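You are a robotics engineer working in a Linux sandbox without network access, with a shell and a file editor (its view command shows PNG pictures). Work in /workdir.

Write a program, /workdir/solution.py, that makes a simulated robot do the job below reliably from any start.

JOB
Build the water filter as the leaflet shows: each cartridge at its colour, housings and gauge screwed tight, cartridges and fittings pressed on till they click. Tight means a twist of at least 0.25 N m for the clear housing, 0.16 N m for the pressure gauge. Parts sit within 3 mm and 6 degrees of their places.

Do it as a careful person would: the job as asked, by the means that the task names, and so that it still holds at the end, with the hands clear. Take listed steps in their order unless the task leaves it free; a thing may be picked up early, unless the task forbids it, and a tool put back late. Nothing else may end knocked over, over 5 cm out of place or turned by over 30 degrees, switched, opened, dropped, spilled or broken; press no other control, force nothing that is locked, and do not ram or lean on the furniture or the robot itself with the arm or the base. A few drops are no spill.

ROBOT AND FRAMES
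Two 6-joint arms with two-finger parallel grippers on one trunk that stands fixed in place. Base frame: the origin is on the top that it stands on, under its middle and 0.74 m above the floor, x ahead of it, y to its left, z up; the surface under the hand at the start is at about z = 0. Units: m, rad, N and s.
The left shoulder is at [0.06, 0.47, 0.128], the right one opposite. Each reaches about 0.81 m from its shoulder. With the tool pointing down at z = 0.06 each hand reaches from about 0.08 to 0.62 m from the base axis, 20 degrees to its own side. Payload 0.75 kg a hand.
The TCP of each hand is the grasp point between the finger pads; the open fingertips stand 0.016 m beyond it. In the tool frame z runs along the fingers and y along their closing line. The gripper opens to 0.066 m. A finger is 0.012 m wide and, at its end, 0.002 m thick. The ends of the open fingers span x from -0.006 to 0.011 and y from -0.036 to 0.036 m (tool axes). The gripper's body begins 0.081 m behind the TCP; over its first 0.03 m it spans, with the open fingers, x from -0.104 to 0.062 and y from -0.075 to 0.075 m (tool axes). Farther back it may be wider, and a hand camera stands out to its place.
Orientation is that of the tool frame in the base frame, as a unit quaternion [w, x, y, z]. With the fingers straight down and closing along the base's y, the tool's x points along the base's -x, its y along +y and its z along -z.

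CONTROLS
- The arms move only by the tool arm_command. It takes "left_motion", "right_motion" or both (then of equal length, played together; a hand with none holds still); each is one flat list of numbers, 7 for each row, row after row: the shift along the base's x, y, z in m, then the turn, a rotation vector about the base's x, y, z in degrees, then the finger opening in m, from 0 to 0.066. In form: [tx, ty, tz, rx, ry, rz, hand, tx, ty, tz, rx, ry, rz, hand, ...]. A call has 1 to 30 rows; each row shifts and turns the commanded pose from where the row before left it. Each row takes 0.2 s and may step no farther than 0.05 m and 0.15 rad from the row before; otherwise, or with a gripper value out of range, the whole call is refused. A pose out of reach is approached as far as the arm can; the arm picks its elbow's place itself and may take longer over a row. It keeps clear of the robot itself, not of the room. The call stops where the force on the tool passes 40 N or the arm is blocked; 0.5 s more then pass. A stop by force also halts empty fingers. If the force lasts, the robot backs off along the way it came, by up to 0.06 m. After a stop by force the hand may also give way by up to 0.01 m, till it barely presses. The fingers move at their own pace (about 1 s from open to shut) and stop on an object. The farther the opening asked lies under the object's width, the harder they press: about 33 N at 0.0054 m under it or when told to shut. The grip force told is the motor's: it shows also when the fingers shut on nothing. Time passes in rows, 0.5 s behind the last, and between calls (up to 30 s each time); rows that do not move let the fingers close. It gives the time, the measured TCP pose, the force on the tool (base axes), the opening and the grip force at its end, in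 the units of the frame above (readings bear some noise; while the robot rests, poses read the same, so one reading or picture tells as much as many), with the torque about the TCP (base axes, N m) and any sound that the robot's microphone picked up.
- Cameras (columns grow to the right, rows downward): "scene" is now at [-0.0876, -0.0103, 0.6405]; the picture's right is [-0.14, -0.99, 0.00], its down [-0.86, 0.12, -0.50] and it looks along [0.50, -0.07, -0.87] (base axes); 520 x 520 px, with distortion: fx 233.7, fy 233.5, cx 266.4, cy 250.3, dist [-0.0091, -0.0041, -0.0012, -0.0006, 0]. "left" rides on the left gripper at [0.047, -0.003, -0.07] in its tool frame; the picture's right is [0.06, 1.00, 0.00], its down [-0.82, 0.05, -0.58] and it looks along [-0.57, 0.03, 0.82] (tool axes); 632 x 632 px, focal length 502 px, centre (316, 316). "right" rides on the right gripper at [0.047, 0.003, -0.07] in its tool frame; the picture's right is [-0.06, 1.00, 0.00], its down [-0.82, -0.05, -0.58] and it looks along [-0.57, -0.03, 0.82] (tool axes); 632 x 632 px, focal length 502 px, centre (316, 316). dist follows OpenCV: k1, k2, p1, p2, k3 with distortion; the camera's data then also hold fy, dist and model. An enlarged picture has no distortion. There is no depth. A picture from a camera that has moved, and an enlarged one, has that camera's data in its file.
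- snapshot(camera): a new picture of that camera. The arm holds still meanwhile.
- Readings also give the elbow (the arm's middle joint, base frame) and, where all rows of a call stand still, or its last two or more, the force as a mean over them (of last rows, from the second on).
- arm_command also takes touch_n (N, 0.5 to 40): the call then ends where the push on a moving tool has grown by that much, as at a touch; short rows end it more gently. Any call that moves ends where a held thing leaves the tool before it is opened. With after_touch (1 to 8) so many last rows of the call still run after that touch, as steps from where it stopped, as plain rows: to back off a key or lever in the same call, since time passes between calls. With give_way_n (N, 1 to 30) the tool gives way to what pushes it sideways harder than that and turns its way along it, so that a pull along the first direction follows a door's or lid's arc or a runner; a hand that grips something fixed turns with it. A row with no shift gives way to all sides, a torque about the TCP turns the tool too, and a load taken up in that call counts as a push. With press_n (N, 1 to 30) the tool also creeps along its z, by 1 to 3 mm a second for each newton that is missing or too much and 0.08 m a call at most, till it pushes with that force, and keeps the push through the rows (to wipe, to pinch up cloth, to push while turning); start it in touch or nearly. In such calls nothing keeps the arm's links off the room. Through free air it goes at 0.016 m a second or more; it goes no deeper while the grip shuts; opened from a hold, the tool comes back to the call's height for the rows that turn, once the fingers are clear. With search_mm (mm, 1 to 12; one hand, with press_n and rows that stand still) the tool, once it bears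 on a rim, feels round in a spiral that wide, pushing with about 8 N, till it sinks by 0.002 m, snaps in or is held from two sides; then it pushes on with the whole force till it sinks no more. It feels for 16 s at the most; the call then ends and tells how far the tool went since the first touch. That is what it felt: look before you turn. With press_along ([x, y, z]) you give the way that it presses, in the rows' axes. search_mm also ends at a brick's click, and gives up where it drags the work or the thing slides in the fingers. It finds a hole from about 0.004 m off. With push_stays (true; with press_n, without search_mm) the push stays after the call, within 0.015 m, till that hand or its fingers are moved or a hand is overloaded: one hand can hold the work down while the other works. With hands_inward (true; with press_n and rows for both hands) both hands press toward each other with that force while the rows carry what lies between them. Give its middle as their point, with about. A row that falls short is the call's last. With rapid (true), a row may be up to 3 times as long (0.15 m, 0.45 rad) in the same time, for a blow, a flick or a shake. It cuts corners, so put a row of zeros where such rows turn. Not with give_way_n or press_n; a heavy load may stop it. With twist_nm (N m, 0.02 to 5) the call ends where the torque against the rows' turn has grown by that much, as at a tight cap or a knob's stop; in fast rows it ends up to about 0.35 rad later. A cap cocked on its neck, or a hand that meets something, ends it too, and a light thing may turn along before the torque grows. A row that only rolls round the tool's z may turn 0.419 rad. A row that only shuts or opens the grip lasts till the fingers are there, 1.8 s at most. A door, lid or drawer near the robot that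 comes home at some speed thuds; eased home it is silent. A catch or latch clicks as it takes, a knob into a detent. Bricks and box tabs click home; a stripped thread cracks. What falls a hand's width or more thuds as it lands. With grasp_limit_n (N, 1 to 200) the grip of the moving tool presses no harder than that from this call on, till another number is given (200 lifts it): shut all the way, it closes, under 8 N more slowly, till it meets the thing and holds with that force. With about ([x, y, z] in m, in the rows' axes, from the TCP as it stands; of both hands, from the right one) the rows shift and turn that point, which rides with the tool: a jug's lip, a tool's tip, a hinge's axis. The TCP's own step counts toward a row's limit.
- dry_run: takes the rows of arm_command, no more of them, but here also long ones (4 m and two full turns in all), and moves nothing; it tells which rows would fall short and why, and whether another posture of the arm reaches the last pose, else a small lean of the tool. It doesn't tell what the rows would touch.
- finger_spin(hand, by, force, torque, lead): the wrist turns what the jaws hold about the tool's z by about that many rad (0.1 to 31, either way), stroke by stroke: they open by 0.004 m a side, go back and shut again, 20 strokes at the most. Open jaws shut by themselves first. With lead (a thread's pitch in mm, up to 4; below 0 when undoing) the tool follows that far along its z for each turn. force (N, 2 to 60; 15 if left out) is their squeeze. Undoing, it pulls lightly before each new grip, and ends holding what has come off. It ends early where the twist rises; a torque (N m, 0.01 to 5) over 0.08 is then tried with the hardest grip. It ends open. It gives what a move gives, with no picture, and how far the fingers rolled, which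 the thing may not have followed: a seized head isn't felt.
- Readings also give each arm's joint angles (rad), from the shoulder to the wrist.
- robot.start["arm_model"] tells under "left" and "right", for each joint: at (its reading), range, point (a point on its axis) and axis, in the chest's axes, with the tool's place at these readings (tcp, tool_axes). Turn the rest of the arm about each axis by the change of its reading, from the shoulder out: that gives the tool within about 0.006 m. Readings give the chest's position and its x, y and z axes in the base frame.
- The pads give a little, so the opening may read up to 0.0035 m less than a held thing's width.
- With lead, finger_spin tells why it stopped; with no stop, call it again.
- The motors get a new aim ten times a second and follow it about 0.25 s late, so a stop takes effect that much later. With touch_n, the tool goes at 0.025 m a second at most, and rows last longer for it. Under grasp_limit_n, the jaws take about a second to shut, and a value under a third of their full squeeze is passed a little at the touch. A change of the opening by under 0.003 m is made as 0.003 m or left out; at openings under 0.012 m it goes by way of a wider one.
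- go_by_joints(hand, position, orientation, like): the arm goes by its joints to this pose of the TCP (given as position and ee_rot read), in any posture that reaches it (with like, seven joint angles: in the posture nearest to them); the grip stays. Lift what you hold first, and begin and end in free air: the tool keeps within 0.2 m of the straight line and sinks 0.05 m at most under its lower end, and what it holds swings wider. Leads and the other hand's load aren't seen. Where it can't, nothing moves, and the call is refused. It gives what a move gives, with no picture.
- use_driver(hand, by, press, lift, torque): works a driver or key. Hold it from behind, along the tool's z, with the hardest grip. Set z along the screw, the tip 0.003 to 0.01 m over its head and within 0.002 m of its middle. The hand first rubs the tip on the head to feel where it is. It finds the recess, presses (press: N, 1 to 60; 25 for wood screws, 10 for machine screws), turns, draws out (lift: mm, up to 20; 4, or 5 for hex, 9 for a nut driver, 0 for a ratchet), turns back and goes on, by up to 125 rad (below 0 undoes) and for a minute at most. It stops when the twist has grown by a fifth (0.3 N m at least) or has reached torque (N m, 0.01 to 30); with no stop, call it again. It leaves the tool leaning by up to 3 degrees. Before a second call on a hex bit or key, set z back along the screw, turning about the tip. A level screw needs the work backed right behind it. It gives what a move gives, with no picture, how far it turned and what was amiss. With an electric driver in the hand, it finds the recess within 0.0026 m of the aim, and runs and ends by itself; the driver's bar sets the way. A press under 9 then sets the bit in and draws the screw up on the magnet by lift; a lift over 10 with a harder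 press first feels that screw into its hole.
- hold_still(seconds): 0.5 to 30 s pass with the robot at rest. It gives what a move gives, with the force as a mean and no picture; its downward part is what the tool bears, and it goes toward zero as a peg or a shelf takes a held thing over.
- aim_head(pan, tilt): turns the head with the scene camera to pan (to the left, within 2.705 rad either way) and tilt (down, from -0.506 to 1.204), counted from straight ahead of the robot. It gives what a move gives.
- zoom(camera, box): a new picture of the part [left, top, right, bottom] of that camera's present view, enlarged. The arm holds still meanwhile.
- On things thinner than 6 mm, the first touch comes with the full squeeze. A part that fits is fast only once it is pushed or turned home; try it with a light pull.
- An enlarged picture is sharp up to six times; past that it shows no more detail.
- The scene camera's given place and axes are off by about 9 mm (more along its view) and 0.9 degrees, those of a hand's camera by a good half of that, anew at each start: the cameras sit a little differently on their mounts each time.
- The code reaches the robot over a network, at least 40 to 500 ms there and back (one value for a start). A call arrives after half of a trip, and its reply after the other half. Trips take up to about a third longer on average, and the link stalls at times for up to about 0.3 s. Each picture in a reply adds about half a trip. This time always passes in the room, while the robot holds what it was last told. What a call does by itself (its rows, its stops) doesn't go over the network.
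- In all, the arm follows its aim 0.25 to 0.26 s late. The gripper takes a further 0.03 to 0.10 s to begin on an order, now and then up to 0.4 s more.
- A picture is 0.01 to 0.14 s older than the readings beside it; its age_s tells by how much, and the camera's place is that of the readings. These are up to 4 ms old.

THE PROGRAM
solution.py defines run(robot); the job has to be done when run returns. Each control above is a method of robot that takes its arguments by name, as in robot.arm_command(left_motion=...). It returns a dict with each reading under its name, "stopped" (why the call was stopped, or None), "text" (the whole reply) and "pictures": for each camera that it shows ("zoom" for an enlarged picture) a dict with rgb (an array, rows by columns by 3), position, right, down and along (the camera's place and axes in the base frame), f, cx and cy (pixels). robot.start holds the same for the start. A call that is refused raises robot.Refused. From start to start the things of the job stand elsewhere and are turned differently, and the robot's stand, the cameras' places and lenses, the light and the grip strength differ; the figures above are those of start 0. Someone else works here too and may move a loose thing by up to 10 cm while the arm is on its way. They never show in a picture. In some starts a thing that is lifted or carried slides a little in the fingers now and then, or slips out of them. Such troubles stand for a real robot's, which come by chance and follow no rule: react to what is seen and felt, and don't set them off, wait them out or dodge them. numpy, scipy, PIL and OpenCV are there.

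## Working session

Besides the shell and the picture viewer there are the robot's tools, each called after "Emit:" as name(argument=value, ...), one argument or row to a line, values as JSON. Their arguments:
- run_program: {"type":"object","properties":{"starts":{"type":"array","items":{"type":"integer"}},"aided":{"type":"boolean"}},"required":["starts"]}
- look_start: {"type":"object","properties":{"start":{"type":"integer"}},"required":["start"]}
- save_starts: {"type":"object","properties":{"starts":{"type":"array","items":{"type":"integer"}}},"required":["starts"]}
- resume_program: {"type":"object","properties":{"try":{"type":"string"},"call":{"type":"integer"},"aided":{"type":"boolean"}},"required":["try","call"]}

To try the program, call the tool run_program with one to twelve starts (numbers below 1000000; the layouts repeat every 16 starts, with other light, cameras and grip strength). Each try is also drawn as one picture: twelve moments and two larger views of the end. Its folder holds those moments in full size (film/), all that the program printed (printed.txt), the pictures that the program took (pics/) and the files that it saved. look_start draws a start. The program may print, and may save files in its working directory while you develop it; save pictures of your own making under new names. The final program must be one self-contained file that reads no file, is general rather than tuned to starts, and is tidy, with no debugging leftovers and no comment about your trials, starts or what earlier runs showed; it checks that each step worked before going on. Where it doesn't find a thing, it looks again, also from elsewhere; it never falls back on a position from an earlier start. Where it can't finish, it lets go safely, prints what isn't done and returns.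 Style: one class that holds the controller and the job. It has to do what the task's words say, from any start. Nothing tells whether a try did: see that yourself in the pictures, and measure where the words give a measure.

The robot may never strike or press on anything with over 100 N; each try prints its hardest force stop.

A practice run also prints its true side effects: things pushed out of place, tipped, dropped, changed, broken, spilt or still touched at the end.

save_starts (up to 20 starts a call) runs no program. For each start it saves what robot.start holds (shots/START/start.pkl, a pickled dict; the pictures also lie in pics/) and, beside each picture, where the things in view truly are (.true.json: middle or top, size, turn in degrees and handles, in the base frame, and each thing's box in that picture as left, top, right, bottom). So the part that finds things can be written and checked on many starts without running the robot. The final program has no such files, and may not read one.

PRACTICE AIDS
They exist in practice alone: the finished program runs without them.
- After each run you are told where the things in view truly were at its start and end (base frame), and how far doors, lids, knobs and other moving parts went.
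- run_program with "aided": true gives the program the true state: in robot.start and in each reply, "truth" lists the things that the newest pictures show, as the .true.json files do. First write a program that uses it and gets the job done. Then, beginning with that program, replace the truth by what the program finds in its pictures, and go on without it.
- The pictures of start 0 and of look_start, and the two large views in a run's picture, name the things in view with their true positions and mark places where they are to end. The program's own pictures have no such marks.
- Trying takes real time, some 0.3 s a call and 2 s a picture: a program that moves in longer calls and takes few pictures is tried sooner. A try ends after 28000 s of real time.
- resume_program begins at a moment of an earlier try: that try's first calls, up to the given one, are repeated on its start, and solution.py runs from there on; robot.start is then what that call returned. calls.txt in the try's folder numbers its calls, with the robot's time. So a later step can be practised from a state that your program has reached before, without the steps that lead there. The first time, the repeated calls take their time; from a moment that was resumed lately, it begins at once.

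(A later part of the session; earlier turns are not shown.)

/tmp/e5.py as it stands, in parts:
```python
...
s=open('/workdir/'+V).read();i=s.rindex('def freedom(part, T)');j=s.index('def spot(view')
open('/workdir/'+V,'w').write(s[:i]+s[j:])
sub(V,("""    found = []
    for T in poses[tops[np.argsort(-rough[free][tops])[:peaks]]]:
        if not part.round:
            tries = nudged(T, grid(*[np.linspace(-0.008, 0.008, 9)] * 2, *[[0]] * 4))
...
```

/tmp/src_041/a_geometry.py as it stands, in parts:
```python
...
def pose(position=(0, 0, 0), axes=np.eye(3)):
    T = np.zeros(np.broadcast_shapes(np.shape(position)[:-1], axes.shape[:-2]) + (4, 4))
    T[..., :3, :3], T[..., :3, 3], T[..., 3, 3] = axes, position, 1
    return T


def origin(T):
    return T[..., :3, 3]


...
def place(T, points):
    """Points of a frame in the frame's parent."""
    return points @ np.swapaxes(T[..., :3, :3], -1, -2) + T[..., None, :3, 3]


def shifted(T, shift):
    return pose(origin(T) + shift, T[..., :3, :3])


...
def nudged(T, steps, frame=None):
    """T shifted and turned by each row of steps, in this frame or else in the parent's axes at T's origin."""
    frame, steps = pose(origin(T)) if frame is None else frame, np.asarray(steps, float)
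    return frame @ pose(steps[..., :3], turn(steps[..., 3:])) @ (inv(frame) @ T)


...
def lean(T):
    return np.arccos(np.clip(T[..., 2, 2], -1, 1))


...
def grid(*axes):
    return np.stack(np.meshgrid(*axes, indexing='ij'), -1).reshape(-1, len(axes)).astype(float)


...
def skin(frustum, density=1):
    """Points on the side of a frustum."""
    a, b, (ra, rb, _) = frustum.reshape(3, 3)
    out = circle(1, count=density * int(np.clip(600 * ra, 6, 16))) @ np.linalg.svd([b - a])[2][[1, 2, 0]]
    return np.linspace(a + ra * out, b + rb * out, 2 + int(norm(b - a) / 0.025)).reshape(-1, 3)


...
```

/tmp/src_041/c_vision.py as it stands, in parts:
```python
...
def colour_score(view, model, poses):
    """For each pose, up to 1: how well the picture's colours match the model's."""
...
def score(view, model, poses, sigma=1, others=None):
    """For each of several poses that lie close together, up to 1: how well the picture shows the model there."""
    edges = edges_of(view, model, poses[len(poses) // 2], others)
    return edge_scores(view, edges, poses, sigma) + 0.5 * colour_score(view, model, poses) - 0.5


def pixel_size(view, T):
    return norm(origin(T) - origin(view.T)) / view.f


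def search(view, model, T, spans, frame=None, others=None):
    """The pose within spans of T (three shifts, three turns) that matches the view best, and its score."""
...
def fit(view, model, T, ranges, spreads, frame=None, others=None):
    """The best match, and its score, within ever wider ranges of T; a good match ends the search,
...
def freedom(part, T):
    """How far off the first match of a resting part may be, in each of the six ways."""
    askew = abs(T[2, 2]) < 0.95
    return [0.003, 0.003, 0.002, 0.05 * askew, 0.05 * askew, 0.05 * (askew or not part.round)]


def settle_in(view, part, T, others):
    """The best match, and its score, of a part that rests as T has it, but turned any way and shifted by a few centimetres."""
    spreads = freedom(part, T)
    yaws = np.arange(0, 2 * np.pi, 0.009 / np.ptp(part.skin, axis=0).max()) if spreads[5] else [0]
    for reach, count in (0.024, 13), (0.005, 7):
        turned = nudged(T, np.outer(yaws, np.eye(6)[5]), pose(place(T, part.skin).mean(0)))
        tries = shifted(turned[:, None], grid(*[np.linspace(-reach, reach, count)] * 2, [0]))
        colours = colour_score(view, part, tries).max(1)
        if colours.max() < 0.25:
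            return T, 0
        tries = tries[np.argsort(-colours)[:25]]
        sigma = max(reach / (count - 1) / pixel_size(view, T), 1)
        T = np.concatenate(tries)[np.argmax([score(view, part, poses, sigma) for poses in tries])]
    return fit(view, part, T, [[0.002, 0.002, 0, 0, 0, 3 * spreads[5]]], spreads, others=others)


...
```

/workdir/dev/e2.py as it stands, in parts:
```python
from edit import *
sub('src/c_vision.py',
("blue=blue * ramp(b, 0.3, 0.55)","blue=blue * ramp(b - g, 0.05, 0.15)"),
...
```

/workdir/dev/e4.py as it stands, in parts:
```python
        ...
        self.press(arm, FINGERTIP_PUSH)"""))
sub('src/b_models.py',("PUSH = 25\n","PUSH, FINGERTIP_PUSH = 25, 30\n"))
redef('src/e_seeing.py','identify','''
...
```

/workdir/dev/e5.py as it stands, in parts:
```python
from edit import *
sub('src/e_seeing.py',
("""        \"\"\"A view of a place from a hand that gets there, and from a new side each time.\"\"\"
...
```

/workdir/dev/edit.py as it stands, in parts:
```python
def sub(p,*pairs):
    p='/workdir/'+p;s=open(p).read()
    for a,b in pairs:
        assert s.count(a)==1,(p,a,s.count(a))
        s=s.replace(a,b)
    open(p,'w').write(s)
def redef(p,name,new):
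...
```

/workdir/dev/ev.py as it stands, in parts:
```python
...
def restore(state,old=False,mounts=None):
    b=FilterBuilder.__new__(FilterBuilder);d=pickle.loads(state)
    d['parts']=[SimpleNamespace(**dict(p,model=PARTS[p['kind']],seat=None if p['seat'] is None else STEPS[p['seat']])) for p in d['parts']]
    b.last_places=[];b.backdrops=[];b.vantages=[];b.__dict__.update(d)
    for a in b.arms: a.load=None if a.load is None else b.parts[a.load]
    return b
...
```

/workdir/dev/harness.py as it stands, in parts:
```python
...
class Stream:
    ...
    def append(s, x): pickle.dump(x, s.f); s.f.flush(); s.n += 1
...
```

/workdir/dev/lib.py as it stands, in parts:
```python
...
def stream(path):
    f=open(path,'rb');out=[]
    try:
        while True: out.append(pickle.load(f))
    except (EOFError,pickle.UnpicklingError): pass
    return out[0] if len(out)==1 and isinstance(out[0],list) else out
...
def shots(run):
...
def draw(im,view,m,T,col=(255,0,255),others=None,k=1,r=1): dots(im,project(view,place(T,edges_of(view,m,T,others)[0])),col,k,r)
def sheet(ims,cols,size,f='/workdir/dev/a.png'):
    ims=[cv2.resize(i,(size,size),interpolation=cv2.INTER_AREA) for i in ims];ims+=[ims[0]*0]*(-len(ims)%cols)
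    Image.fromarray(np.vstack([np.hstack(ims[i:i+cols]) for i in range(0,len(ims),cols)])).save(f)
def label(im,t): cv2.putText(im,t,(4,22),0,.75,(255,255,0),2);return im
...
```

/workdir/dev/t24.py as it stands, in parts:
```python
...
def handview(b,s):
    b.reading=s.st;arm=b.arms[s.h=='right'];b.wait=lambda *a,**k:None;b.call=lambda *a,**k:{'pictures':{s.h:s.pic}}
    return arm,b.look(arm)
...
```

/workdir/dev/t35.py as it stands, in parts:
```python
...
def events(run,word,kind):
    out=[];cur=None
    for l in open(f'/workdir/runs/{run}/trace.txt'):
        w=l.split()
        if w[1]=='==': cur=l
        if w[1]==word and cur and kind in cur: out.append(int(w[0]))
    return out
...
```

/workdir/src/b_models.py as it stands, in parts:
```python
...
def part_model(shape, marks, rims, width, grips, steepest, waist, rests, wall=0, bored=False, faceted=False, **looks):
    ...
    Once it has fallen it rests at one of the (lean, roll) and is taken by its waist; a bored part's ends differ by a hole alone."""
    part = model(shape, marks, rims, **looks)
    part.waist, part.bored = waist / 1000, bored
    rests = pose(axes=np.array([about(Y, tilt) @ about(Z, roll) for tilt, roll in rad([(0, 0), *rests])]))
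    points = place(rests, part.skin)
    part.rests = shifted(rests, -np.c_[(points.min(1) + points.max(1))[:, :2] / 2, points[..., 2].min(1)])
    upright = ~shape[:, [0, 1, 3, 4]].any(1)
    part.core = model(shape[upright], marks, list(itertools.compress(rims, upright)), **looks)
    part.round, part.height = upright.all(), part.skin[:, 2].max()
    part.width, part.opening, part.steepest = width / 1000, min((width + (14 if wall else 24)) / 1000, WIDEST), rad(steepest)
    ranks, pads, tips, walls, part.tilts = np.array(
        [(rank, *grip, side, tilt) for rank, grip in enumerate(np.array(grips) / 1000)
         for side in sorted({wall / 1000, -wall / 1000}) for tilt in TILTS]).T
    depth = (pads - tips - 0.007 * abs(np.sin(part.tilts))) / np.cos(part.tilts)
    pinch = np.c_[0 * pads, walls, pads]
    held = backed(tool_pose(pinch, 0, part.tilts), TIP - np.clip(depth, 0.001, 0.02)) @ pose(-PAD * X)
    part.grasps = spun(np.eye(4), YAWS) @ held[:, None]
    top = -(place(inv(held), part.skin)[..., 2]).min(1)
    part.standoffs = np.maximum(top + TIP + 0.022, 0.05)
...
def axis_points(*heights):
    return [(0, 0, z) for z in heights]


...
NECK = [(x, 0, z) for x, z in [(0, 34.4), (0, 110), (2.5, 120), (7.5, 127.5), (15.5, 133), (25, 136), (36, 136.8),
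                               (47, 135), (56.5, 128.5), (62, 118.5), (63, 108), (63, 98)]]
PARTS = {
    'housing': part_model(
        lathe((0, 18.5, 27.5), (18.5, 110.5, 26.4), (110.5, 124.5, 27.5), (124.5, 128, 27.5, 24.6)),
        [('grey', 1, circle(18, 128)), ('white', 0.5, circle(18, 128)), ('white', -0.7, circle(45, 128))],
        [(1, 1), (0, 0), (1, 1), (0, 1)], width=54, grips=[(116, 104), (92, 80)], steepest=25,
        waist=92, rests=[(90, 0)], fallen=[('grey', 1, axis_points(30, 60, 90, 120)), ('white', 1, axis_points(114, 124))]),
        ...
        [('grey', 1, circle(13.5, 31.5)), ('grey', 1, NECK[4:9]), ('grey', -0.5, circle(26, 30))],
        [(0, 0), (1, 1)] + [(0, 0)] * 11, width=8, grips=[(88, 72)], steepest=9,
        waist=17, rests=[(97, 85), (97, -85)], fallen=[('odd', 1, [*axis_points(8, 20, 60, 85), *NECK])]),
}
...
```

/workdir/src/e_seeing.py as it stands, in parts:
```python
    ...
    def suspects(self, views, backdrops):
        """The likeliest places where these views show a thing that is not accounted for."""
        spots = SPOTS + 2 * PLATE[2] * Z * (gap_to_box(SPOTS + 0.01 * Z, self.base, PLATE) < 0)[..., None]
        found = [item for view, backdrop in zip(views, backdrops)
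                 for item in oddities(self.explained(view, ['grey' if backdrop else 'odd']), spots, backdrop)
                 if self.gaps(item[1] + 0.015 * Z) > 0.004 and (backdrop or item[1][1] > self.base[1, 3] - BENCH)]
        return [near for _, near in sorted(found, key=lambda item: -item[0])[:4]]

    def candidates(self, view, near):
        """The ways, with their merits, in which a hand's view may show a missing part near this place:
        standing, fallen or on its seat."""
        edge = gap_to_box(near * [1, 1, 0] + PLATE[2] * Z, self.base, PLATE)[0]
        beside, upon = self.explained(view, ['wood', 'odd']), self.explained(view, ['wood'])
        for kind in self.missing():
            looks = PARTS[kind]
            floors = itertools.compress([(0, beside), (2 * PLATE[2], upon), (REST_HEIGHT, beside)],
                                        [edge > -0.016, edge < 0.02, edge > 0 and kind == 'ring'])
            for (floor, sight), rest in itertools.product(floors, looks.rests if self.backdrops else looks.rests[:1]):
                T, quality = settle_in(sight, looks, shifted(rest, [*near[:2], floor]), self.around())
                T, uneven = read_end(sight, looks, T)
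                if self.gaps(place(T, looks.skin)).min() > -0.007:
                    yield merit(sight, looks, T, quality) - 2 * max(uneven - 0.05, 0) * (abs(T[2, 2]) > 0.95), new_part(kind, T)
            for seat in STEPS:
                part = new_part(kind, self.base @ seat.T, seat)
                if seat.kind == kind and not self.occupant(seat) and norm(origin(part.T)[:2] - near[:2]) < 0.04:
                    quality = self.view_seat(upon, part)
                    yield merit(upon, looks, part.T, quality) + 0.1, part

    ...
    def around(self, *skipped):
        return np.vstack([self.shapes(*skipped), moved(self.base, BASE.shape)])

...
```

View /workdir/dev/a.png

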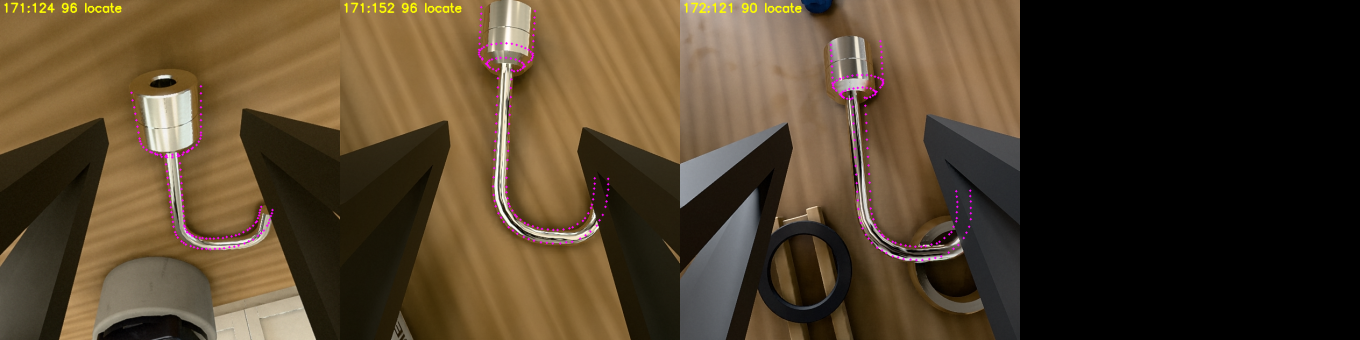

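```bash
cd /workdir/dev; cat > t89.py <<'E'
from ev import *
ims=[];D=[]
for run,want in ('042_start178',(118,121,127,138,164)),('042_start172',(105,140,143,169)),('042_start181',(122,125)),('042_start171',(205,)):
    S={s.i:s for s in shots(run)};seen=set()
    for name,i,pi,state in stream(f'/workdir/runs/{run}/events.pkl'):
        if i in want and i not in seen:
            seen.add(i);b=restore(state);arm,v=handview(b,S[i]);im=v.rgb.copy()
            if name=='locate': draw(im,v,PARTS['spout'],b.parts[pi].T,r=2)
            ims.append(label(im,f'{run[-3:]}:{i} {name}'))
sheet(ims,4,340)
E
python t89.py
```

```text
(no output)
```

View /workdir/dev/a.png

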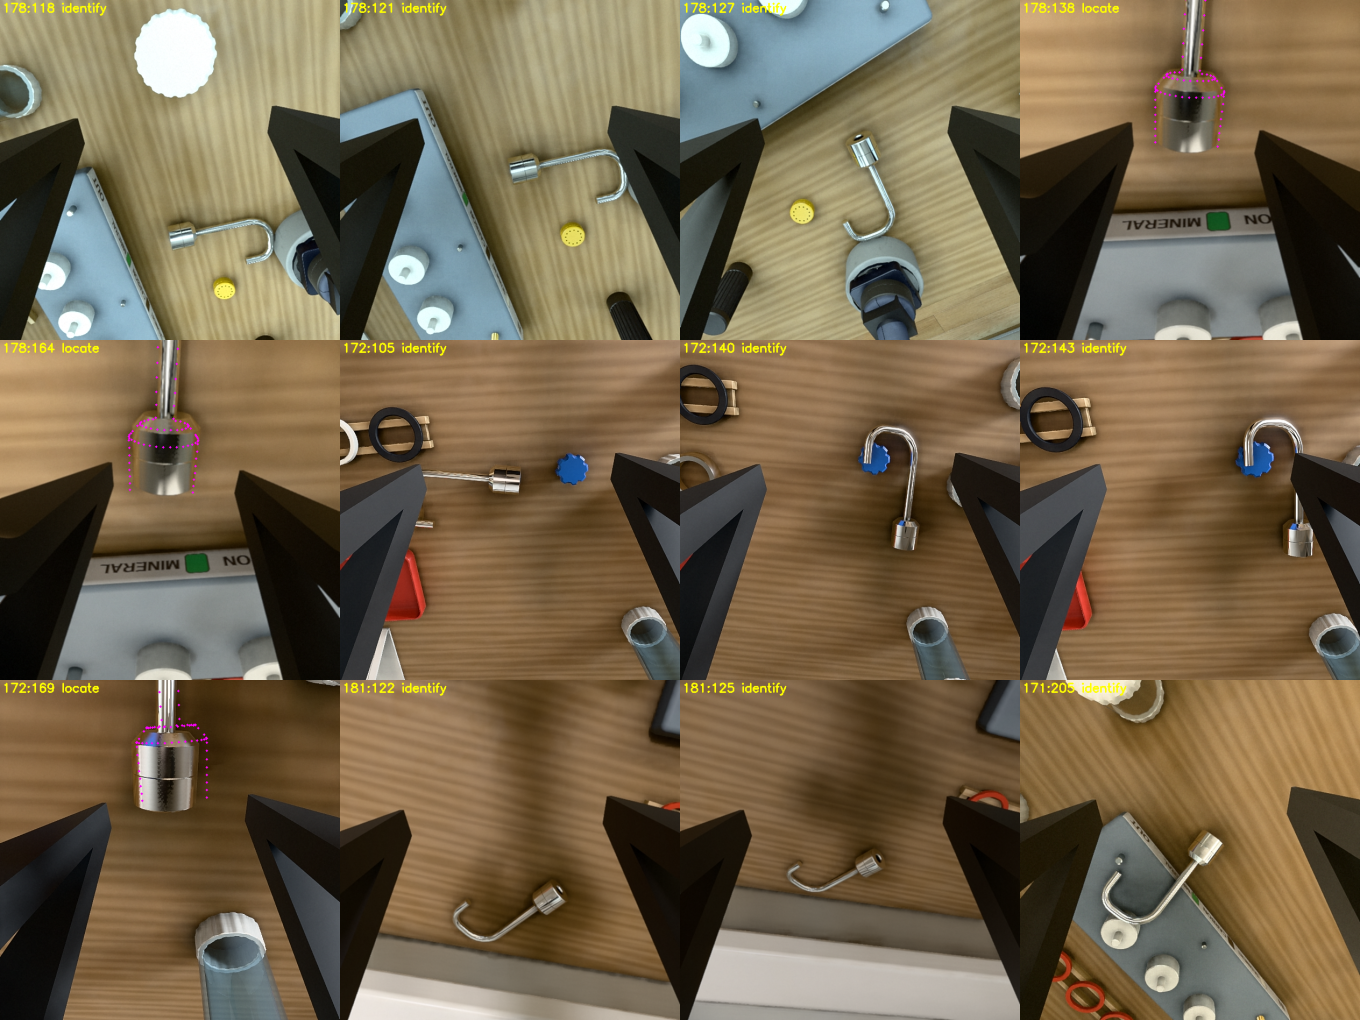

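```bash
cd /workdir/dev; cp -r ../src /tmp/src_042; cat > e6.py <<'E'
from edit import *
redef('src/c_vision.py','settle_in','''
def settle_in(view, part, T, others):
    """The best match, and its score, of a part that rests as T has it, but turned any way and shifted by up to its radius."""
    spreads = freedom(part, T)
    yaws = np.arange(0, 2 * np.pi, 0.009 / np.ptp(part.skin, axis=0).max()) if spreads[5] else [0]
    for reach, step in (part.radius, 0.0045), (0.005, 0.0017):
        shifts = grid(*[np.arange(-reach, reach + step / 2, step)] * 2, [0])
        turned = nudged(T, np.outer(yaws, np.eye(6)[5]), pose(place(T, part.skin).mean(0)))
        colours = np.array([colour_score(view, part, shifted(one, shifts)) for one in turned])
        if colours.max() < 0.3:
            return T, 0
        tries = [shifted(turned[i], shifts[np.argsort(-colours[i])[:60]]) for i in np.argsort(-colours.max(1))[:25]]
        T = np.concatenate(tries)[np.argmax([score(view, part, poses, max(step / 2 / pixel_size(view, T), 1)) for poses in tries])]
    return fit(view, part, T, [[0.002, 0.002, 0, 0, 0, 3 * spreads[5]]], spreads, others=others)
''')
sub('src/b_models.py',
("""    part.round, part.height = upright.all(), part.skin[:, 2].max()
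""","""    part.round, part.height = upright.all(), part.skin[:, 2].max()
    part.radius = max(part.height / 2, 0.024)
"""),
("[(0, 0), (1, 1)] + [(0, 0)] * 11","[(1, 0), (1, 1)] + [(0, 0)] * 11"),
("""rests=[(97, 85), (97, -85)], fallen=[('odd', 1, [*axis_points(8, 20, 60, 85), *NECK])]),""",
"""rests=grid([74, 97, 111], [85, -85]),
        fallen=[('odd', 1, [*axis_points(4, 10, 16, 22, 28, 45, 56, 67, 78, 89, 100), *NECK]),
                ('odd', -0.6, [*grid([-16, 16], [0], [50, 75, 100]), (32, 0, 120), (46, 0, 105), (32, 0, 152)])]),"""))
sub('src/e_seeing.py',("[edge > -0.016, edge < 0.02, edge > 0 and kind == 'ring']","[edge > -0.7 * looks.radius, edge < 0.8 * looks.radius, edge > 0 and kind == 'ring']"))
E
python e6.py; cat > t90.py <<'E'
from ev import *
ims=[]
W=[('042_start178',(118,121,127,138,164)),('042_start172',(105,140,143,169)),('042_start181',(122,125)),('042_start171',(205,199)),('040_start146',(945,1046)),('040_start147',(1031,1154)),('040_start148',(1087,1237))]
for run,want in W:
    S={s.i:s for s in shots(run)};seen=set()
    for name,i,pi,state in stream(f'/workdir/runs/{run}/events.pkl'):
        if i in want and i not in seen:
            seen.add(i);b=restore(state);arm,v=handview(b,S[i]);im=v.rgb.copy();m=PARTS['spout'];t=time.process_time()
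            if name=='locate':
                p=b.parts[pi];T,q=search(v,m,p.T,[.014,.014,0,0,0,.25],others=b.around(p));o='q%.2f'%q;draw(im,v,m,T,r=2)
            else:
                b.backdrops=[1];b.missing=lambda:['spout'];C=[]
                eye=origin(v.T);ax=v.T[:3,2];near=(eye-ax*eye[2]/ax[2])
                for n in [near]+b.suspects([v],[None]): C+=[(w,p,n) for w,p in b.candidates(v,n)]
                C.sort(key=lambda c:-c[0]);o=' '.join('L%.0f:%.2f'%(np.degrees(lean(p.T)),w) for w,p,n in C[:3])
                if C: draw(im,v,m,C[0][1].T,r=2)
            print(run[-3:],i,o,'%.0fs'%(time.process_time()-t),end=' | ',flush=True)
            ims.append(label(im,f'{run[-3:]}:{i} {o[:9]}'))
sheet(ims,5,280)
E
python t90.py
```

```text
178 118 L97:1.11 L0:-0.00 L75:0.00 33s | 178 121 L76:0.00 L75:0.00 L96:-0.00 34s | 178 127 L96:1.16 L96:1.16 L0:0.00 41s | 178 138 q0.24 0s | 178 164 q0.22 0s | 172 105 L0:-0.00 L77:0.00 L76:0.00 27s | 172 140 L0:0.00 L75:0.00 L75:-0.00 26s | 172 143 L0:-0.00 L77:-0.00 L73:0.00 27s | 172 169 q0.16 0s | 181 122 L0:0.00 L0:0.00 L0:-0.00 27s | 181 125 L0:0.00 L74:0.00 L0:0.00 17s | 171 199 L0:0.00 L75:0.00 L111:0.00 27s | 171 205 L73:0.70 L73:0.70 L72:0.00 36s | 146 945 L0:0.36 L74:-0.00 L74:0.00 22s | 146 1046 L0:0.10 L74:0.00 L0:0.00 39s | 147 1031 L110:0.80 L110:0.80 L74:0.00 58s | 147 1154 L111:0.77 L113:0.71 L111:0.65 50s | 148 1087 L75:0.88 L72:0.00 L72:-0.00 60s | 
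Still running in the background as job /tmp/bash_jobs.1000/fe61f1da1d97 (pid 28462).
```

View /workdir/dev/a.png

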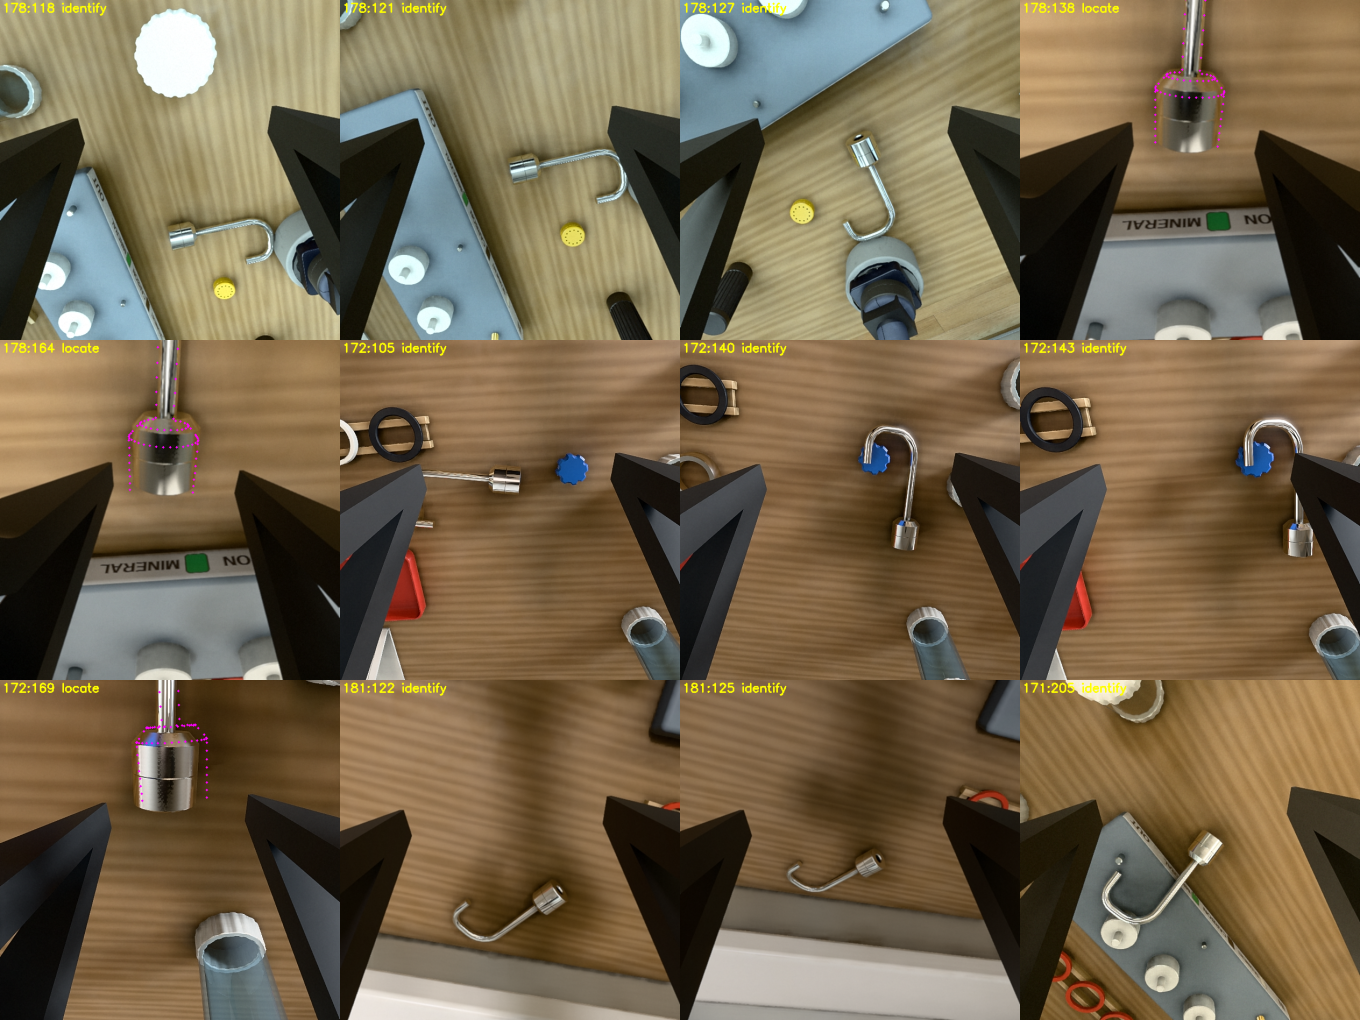

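```bash
cd /workdir; cat /tmp/bash_jobs.1000/fe61f1da1d97/stdout | tail -60; wc src/*; diff -r src /tmp/src_042 | head -150
```

```text
178 118 L97:1.11 L0:-0.00 L75:0.00 33s | 178 121 L76:0.00 L75:0.00 L96:-0.00 34s | 178 127 L96:1.16 L96:1.16 L0:0.00 41s | 178 138 q0.24 0s | 178 164 q0.22 0s | 172 105 L0:-0.00 L77:0.00 L76:0.00 27s | 172 140 L0:0.00 L75:0.00 L75:-0.00 26s | 172 143 L0:-0.00 L77:-0.00 L73:0.00 27s | 172 169 q0.16 0s | 181 122 L0:0.00 L0:0.00 L0:-0.00 27s | 181 125 L0:0.00 L74:0.00 L0:0.00 17s | 171 199 L0:0.00 L75:0.00 L111:0.00 27s | 171 205 L73:0.70 L73:0.70 L72:0.00 36s | 146 945 L0:0.36 L74:-0.00 L74:0.00 22s | 146 1046 L0:0.10 L74:0.00 L0:0.00 39s | 147 1031 L110:0.80 L110:0.80 L74:0.00 58s | 147 1154 L111:0.77 L113:0.71 L111:0.65 50s | 148 1087 L75:0.88 L72:0.00 L72:-0.00 60s | 148 1237 L99:1.04 L74:0.00 L0:0.00 54s |   231  1252  9024 src/a_geometry.py
  196  1681 12597 src/b_models.py
  338  2489 17982 src/c_vision.py
  143   750  6943 src/d_arm.py
  375  2623 22430 src/e_seeing.py
  202  1502 12849 src/f_planning.py
  316  1511 14386 src/g_job.py
 1801 11808 96211 total
diff -r src/b_models.py /tmp/src_042/b_models.py
30d29
<     part.radius = max(part.height / 2, 0.024)
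135,138c134,135
<         [(1, 0), (1, 1)] + [(0, 0)] * 11, width=8, grips=[(88, 72)], steepest=9,
<         waist=17, rests=grid([74, 97, 111], [85, -85]),
<         fallen=[('odd', 1, [*axis_points(4, 10, 16, 22, 28, 45, 56, 67, 78, 89, 100), *NECK]),
<                 ('odd', -0.6, [*grid([-16, 16], [0], [50, 75, 100]), (32, 0, 120), (46, 0, 105), (32, 0, 152)])]),
---
>         [(0, 0), (1, 1)] + [(0, 0)] * 11, width=8, grips=[(88, 72)], steepest=9,
>         waist=17, rests=[(97, 85), (97, -85)], fallen=[('odd', 1, [*axis_points(8, 20, 60, 85), *NECK])]),
diff -r src/c_vision.py /tmp/src_042/c_vision.py
295c295
<     """The best match, and its score, of a part that rests as T has it, but turned any way and shifted by up to its radius."""
---
>     """The best match, and its score, of a part that rests as T has it, but turned any way and shifted by a few centimetres."""
298,299c298
<     for reach, step in (part.radius, 0.0045), (0.005, 0.0017):
<         shifts = grid(*[np.arange(-reach, reach + step / 2, step)] * 2, [0])
---
>     for reach, count in (0.024, 13), (0.005, 7):
301,302c300,302
<         colours = np.array([colour_score(view, part, shifted(one, shifts)) for one in turned])
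<         if colours.max() < 0.3:
---
>         tries = shifted(turned[:, None], grid(*[np.linspace(-reach, reach, count)] * 2, [0]))
>         colours = colour_score(view, part, tries).max(1)
>         if colours.max() < 0.25:
304,305c304,306
<         tries = [shifted(turned[i], shifts[np.argsort(-colours[i])[:60]]) for i in np.argsort(-colours.max(1))[:25]]
<         T = np.concatenate(tries)[np.argmax([score(view, part, poses, max(step / 2 / pixel_size(view, T), 1)) for poses in tries])]
---
>         tries = tries[np.argsort(-colours)[:25]]
>         sigma = max(reach / (count - 1) / pixel_size(view, T), 1)
>         T = np.concatenate(tries)[np.argmax([score(view, part, poses, sigma) for poses in tries])]
diff -r src/e_seeing.py /tmp/src_042/e_seeing.py
236c236
<                                         [edge > -0.7 * looks.radius, edge < 0.8 * looks.radius, edge > 0 and kind == 'ring'])
---
>                                         [edge > -0.016, edge < 0.02, edge > 0 and kind == 'ring'])
```

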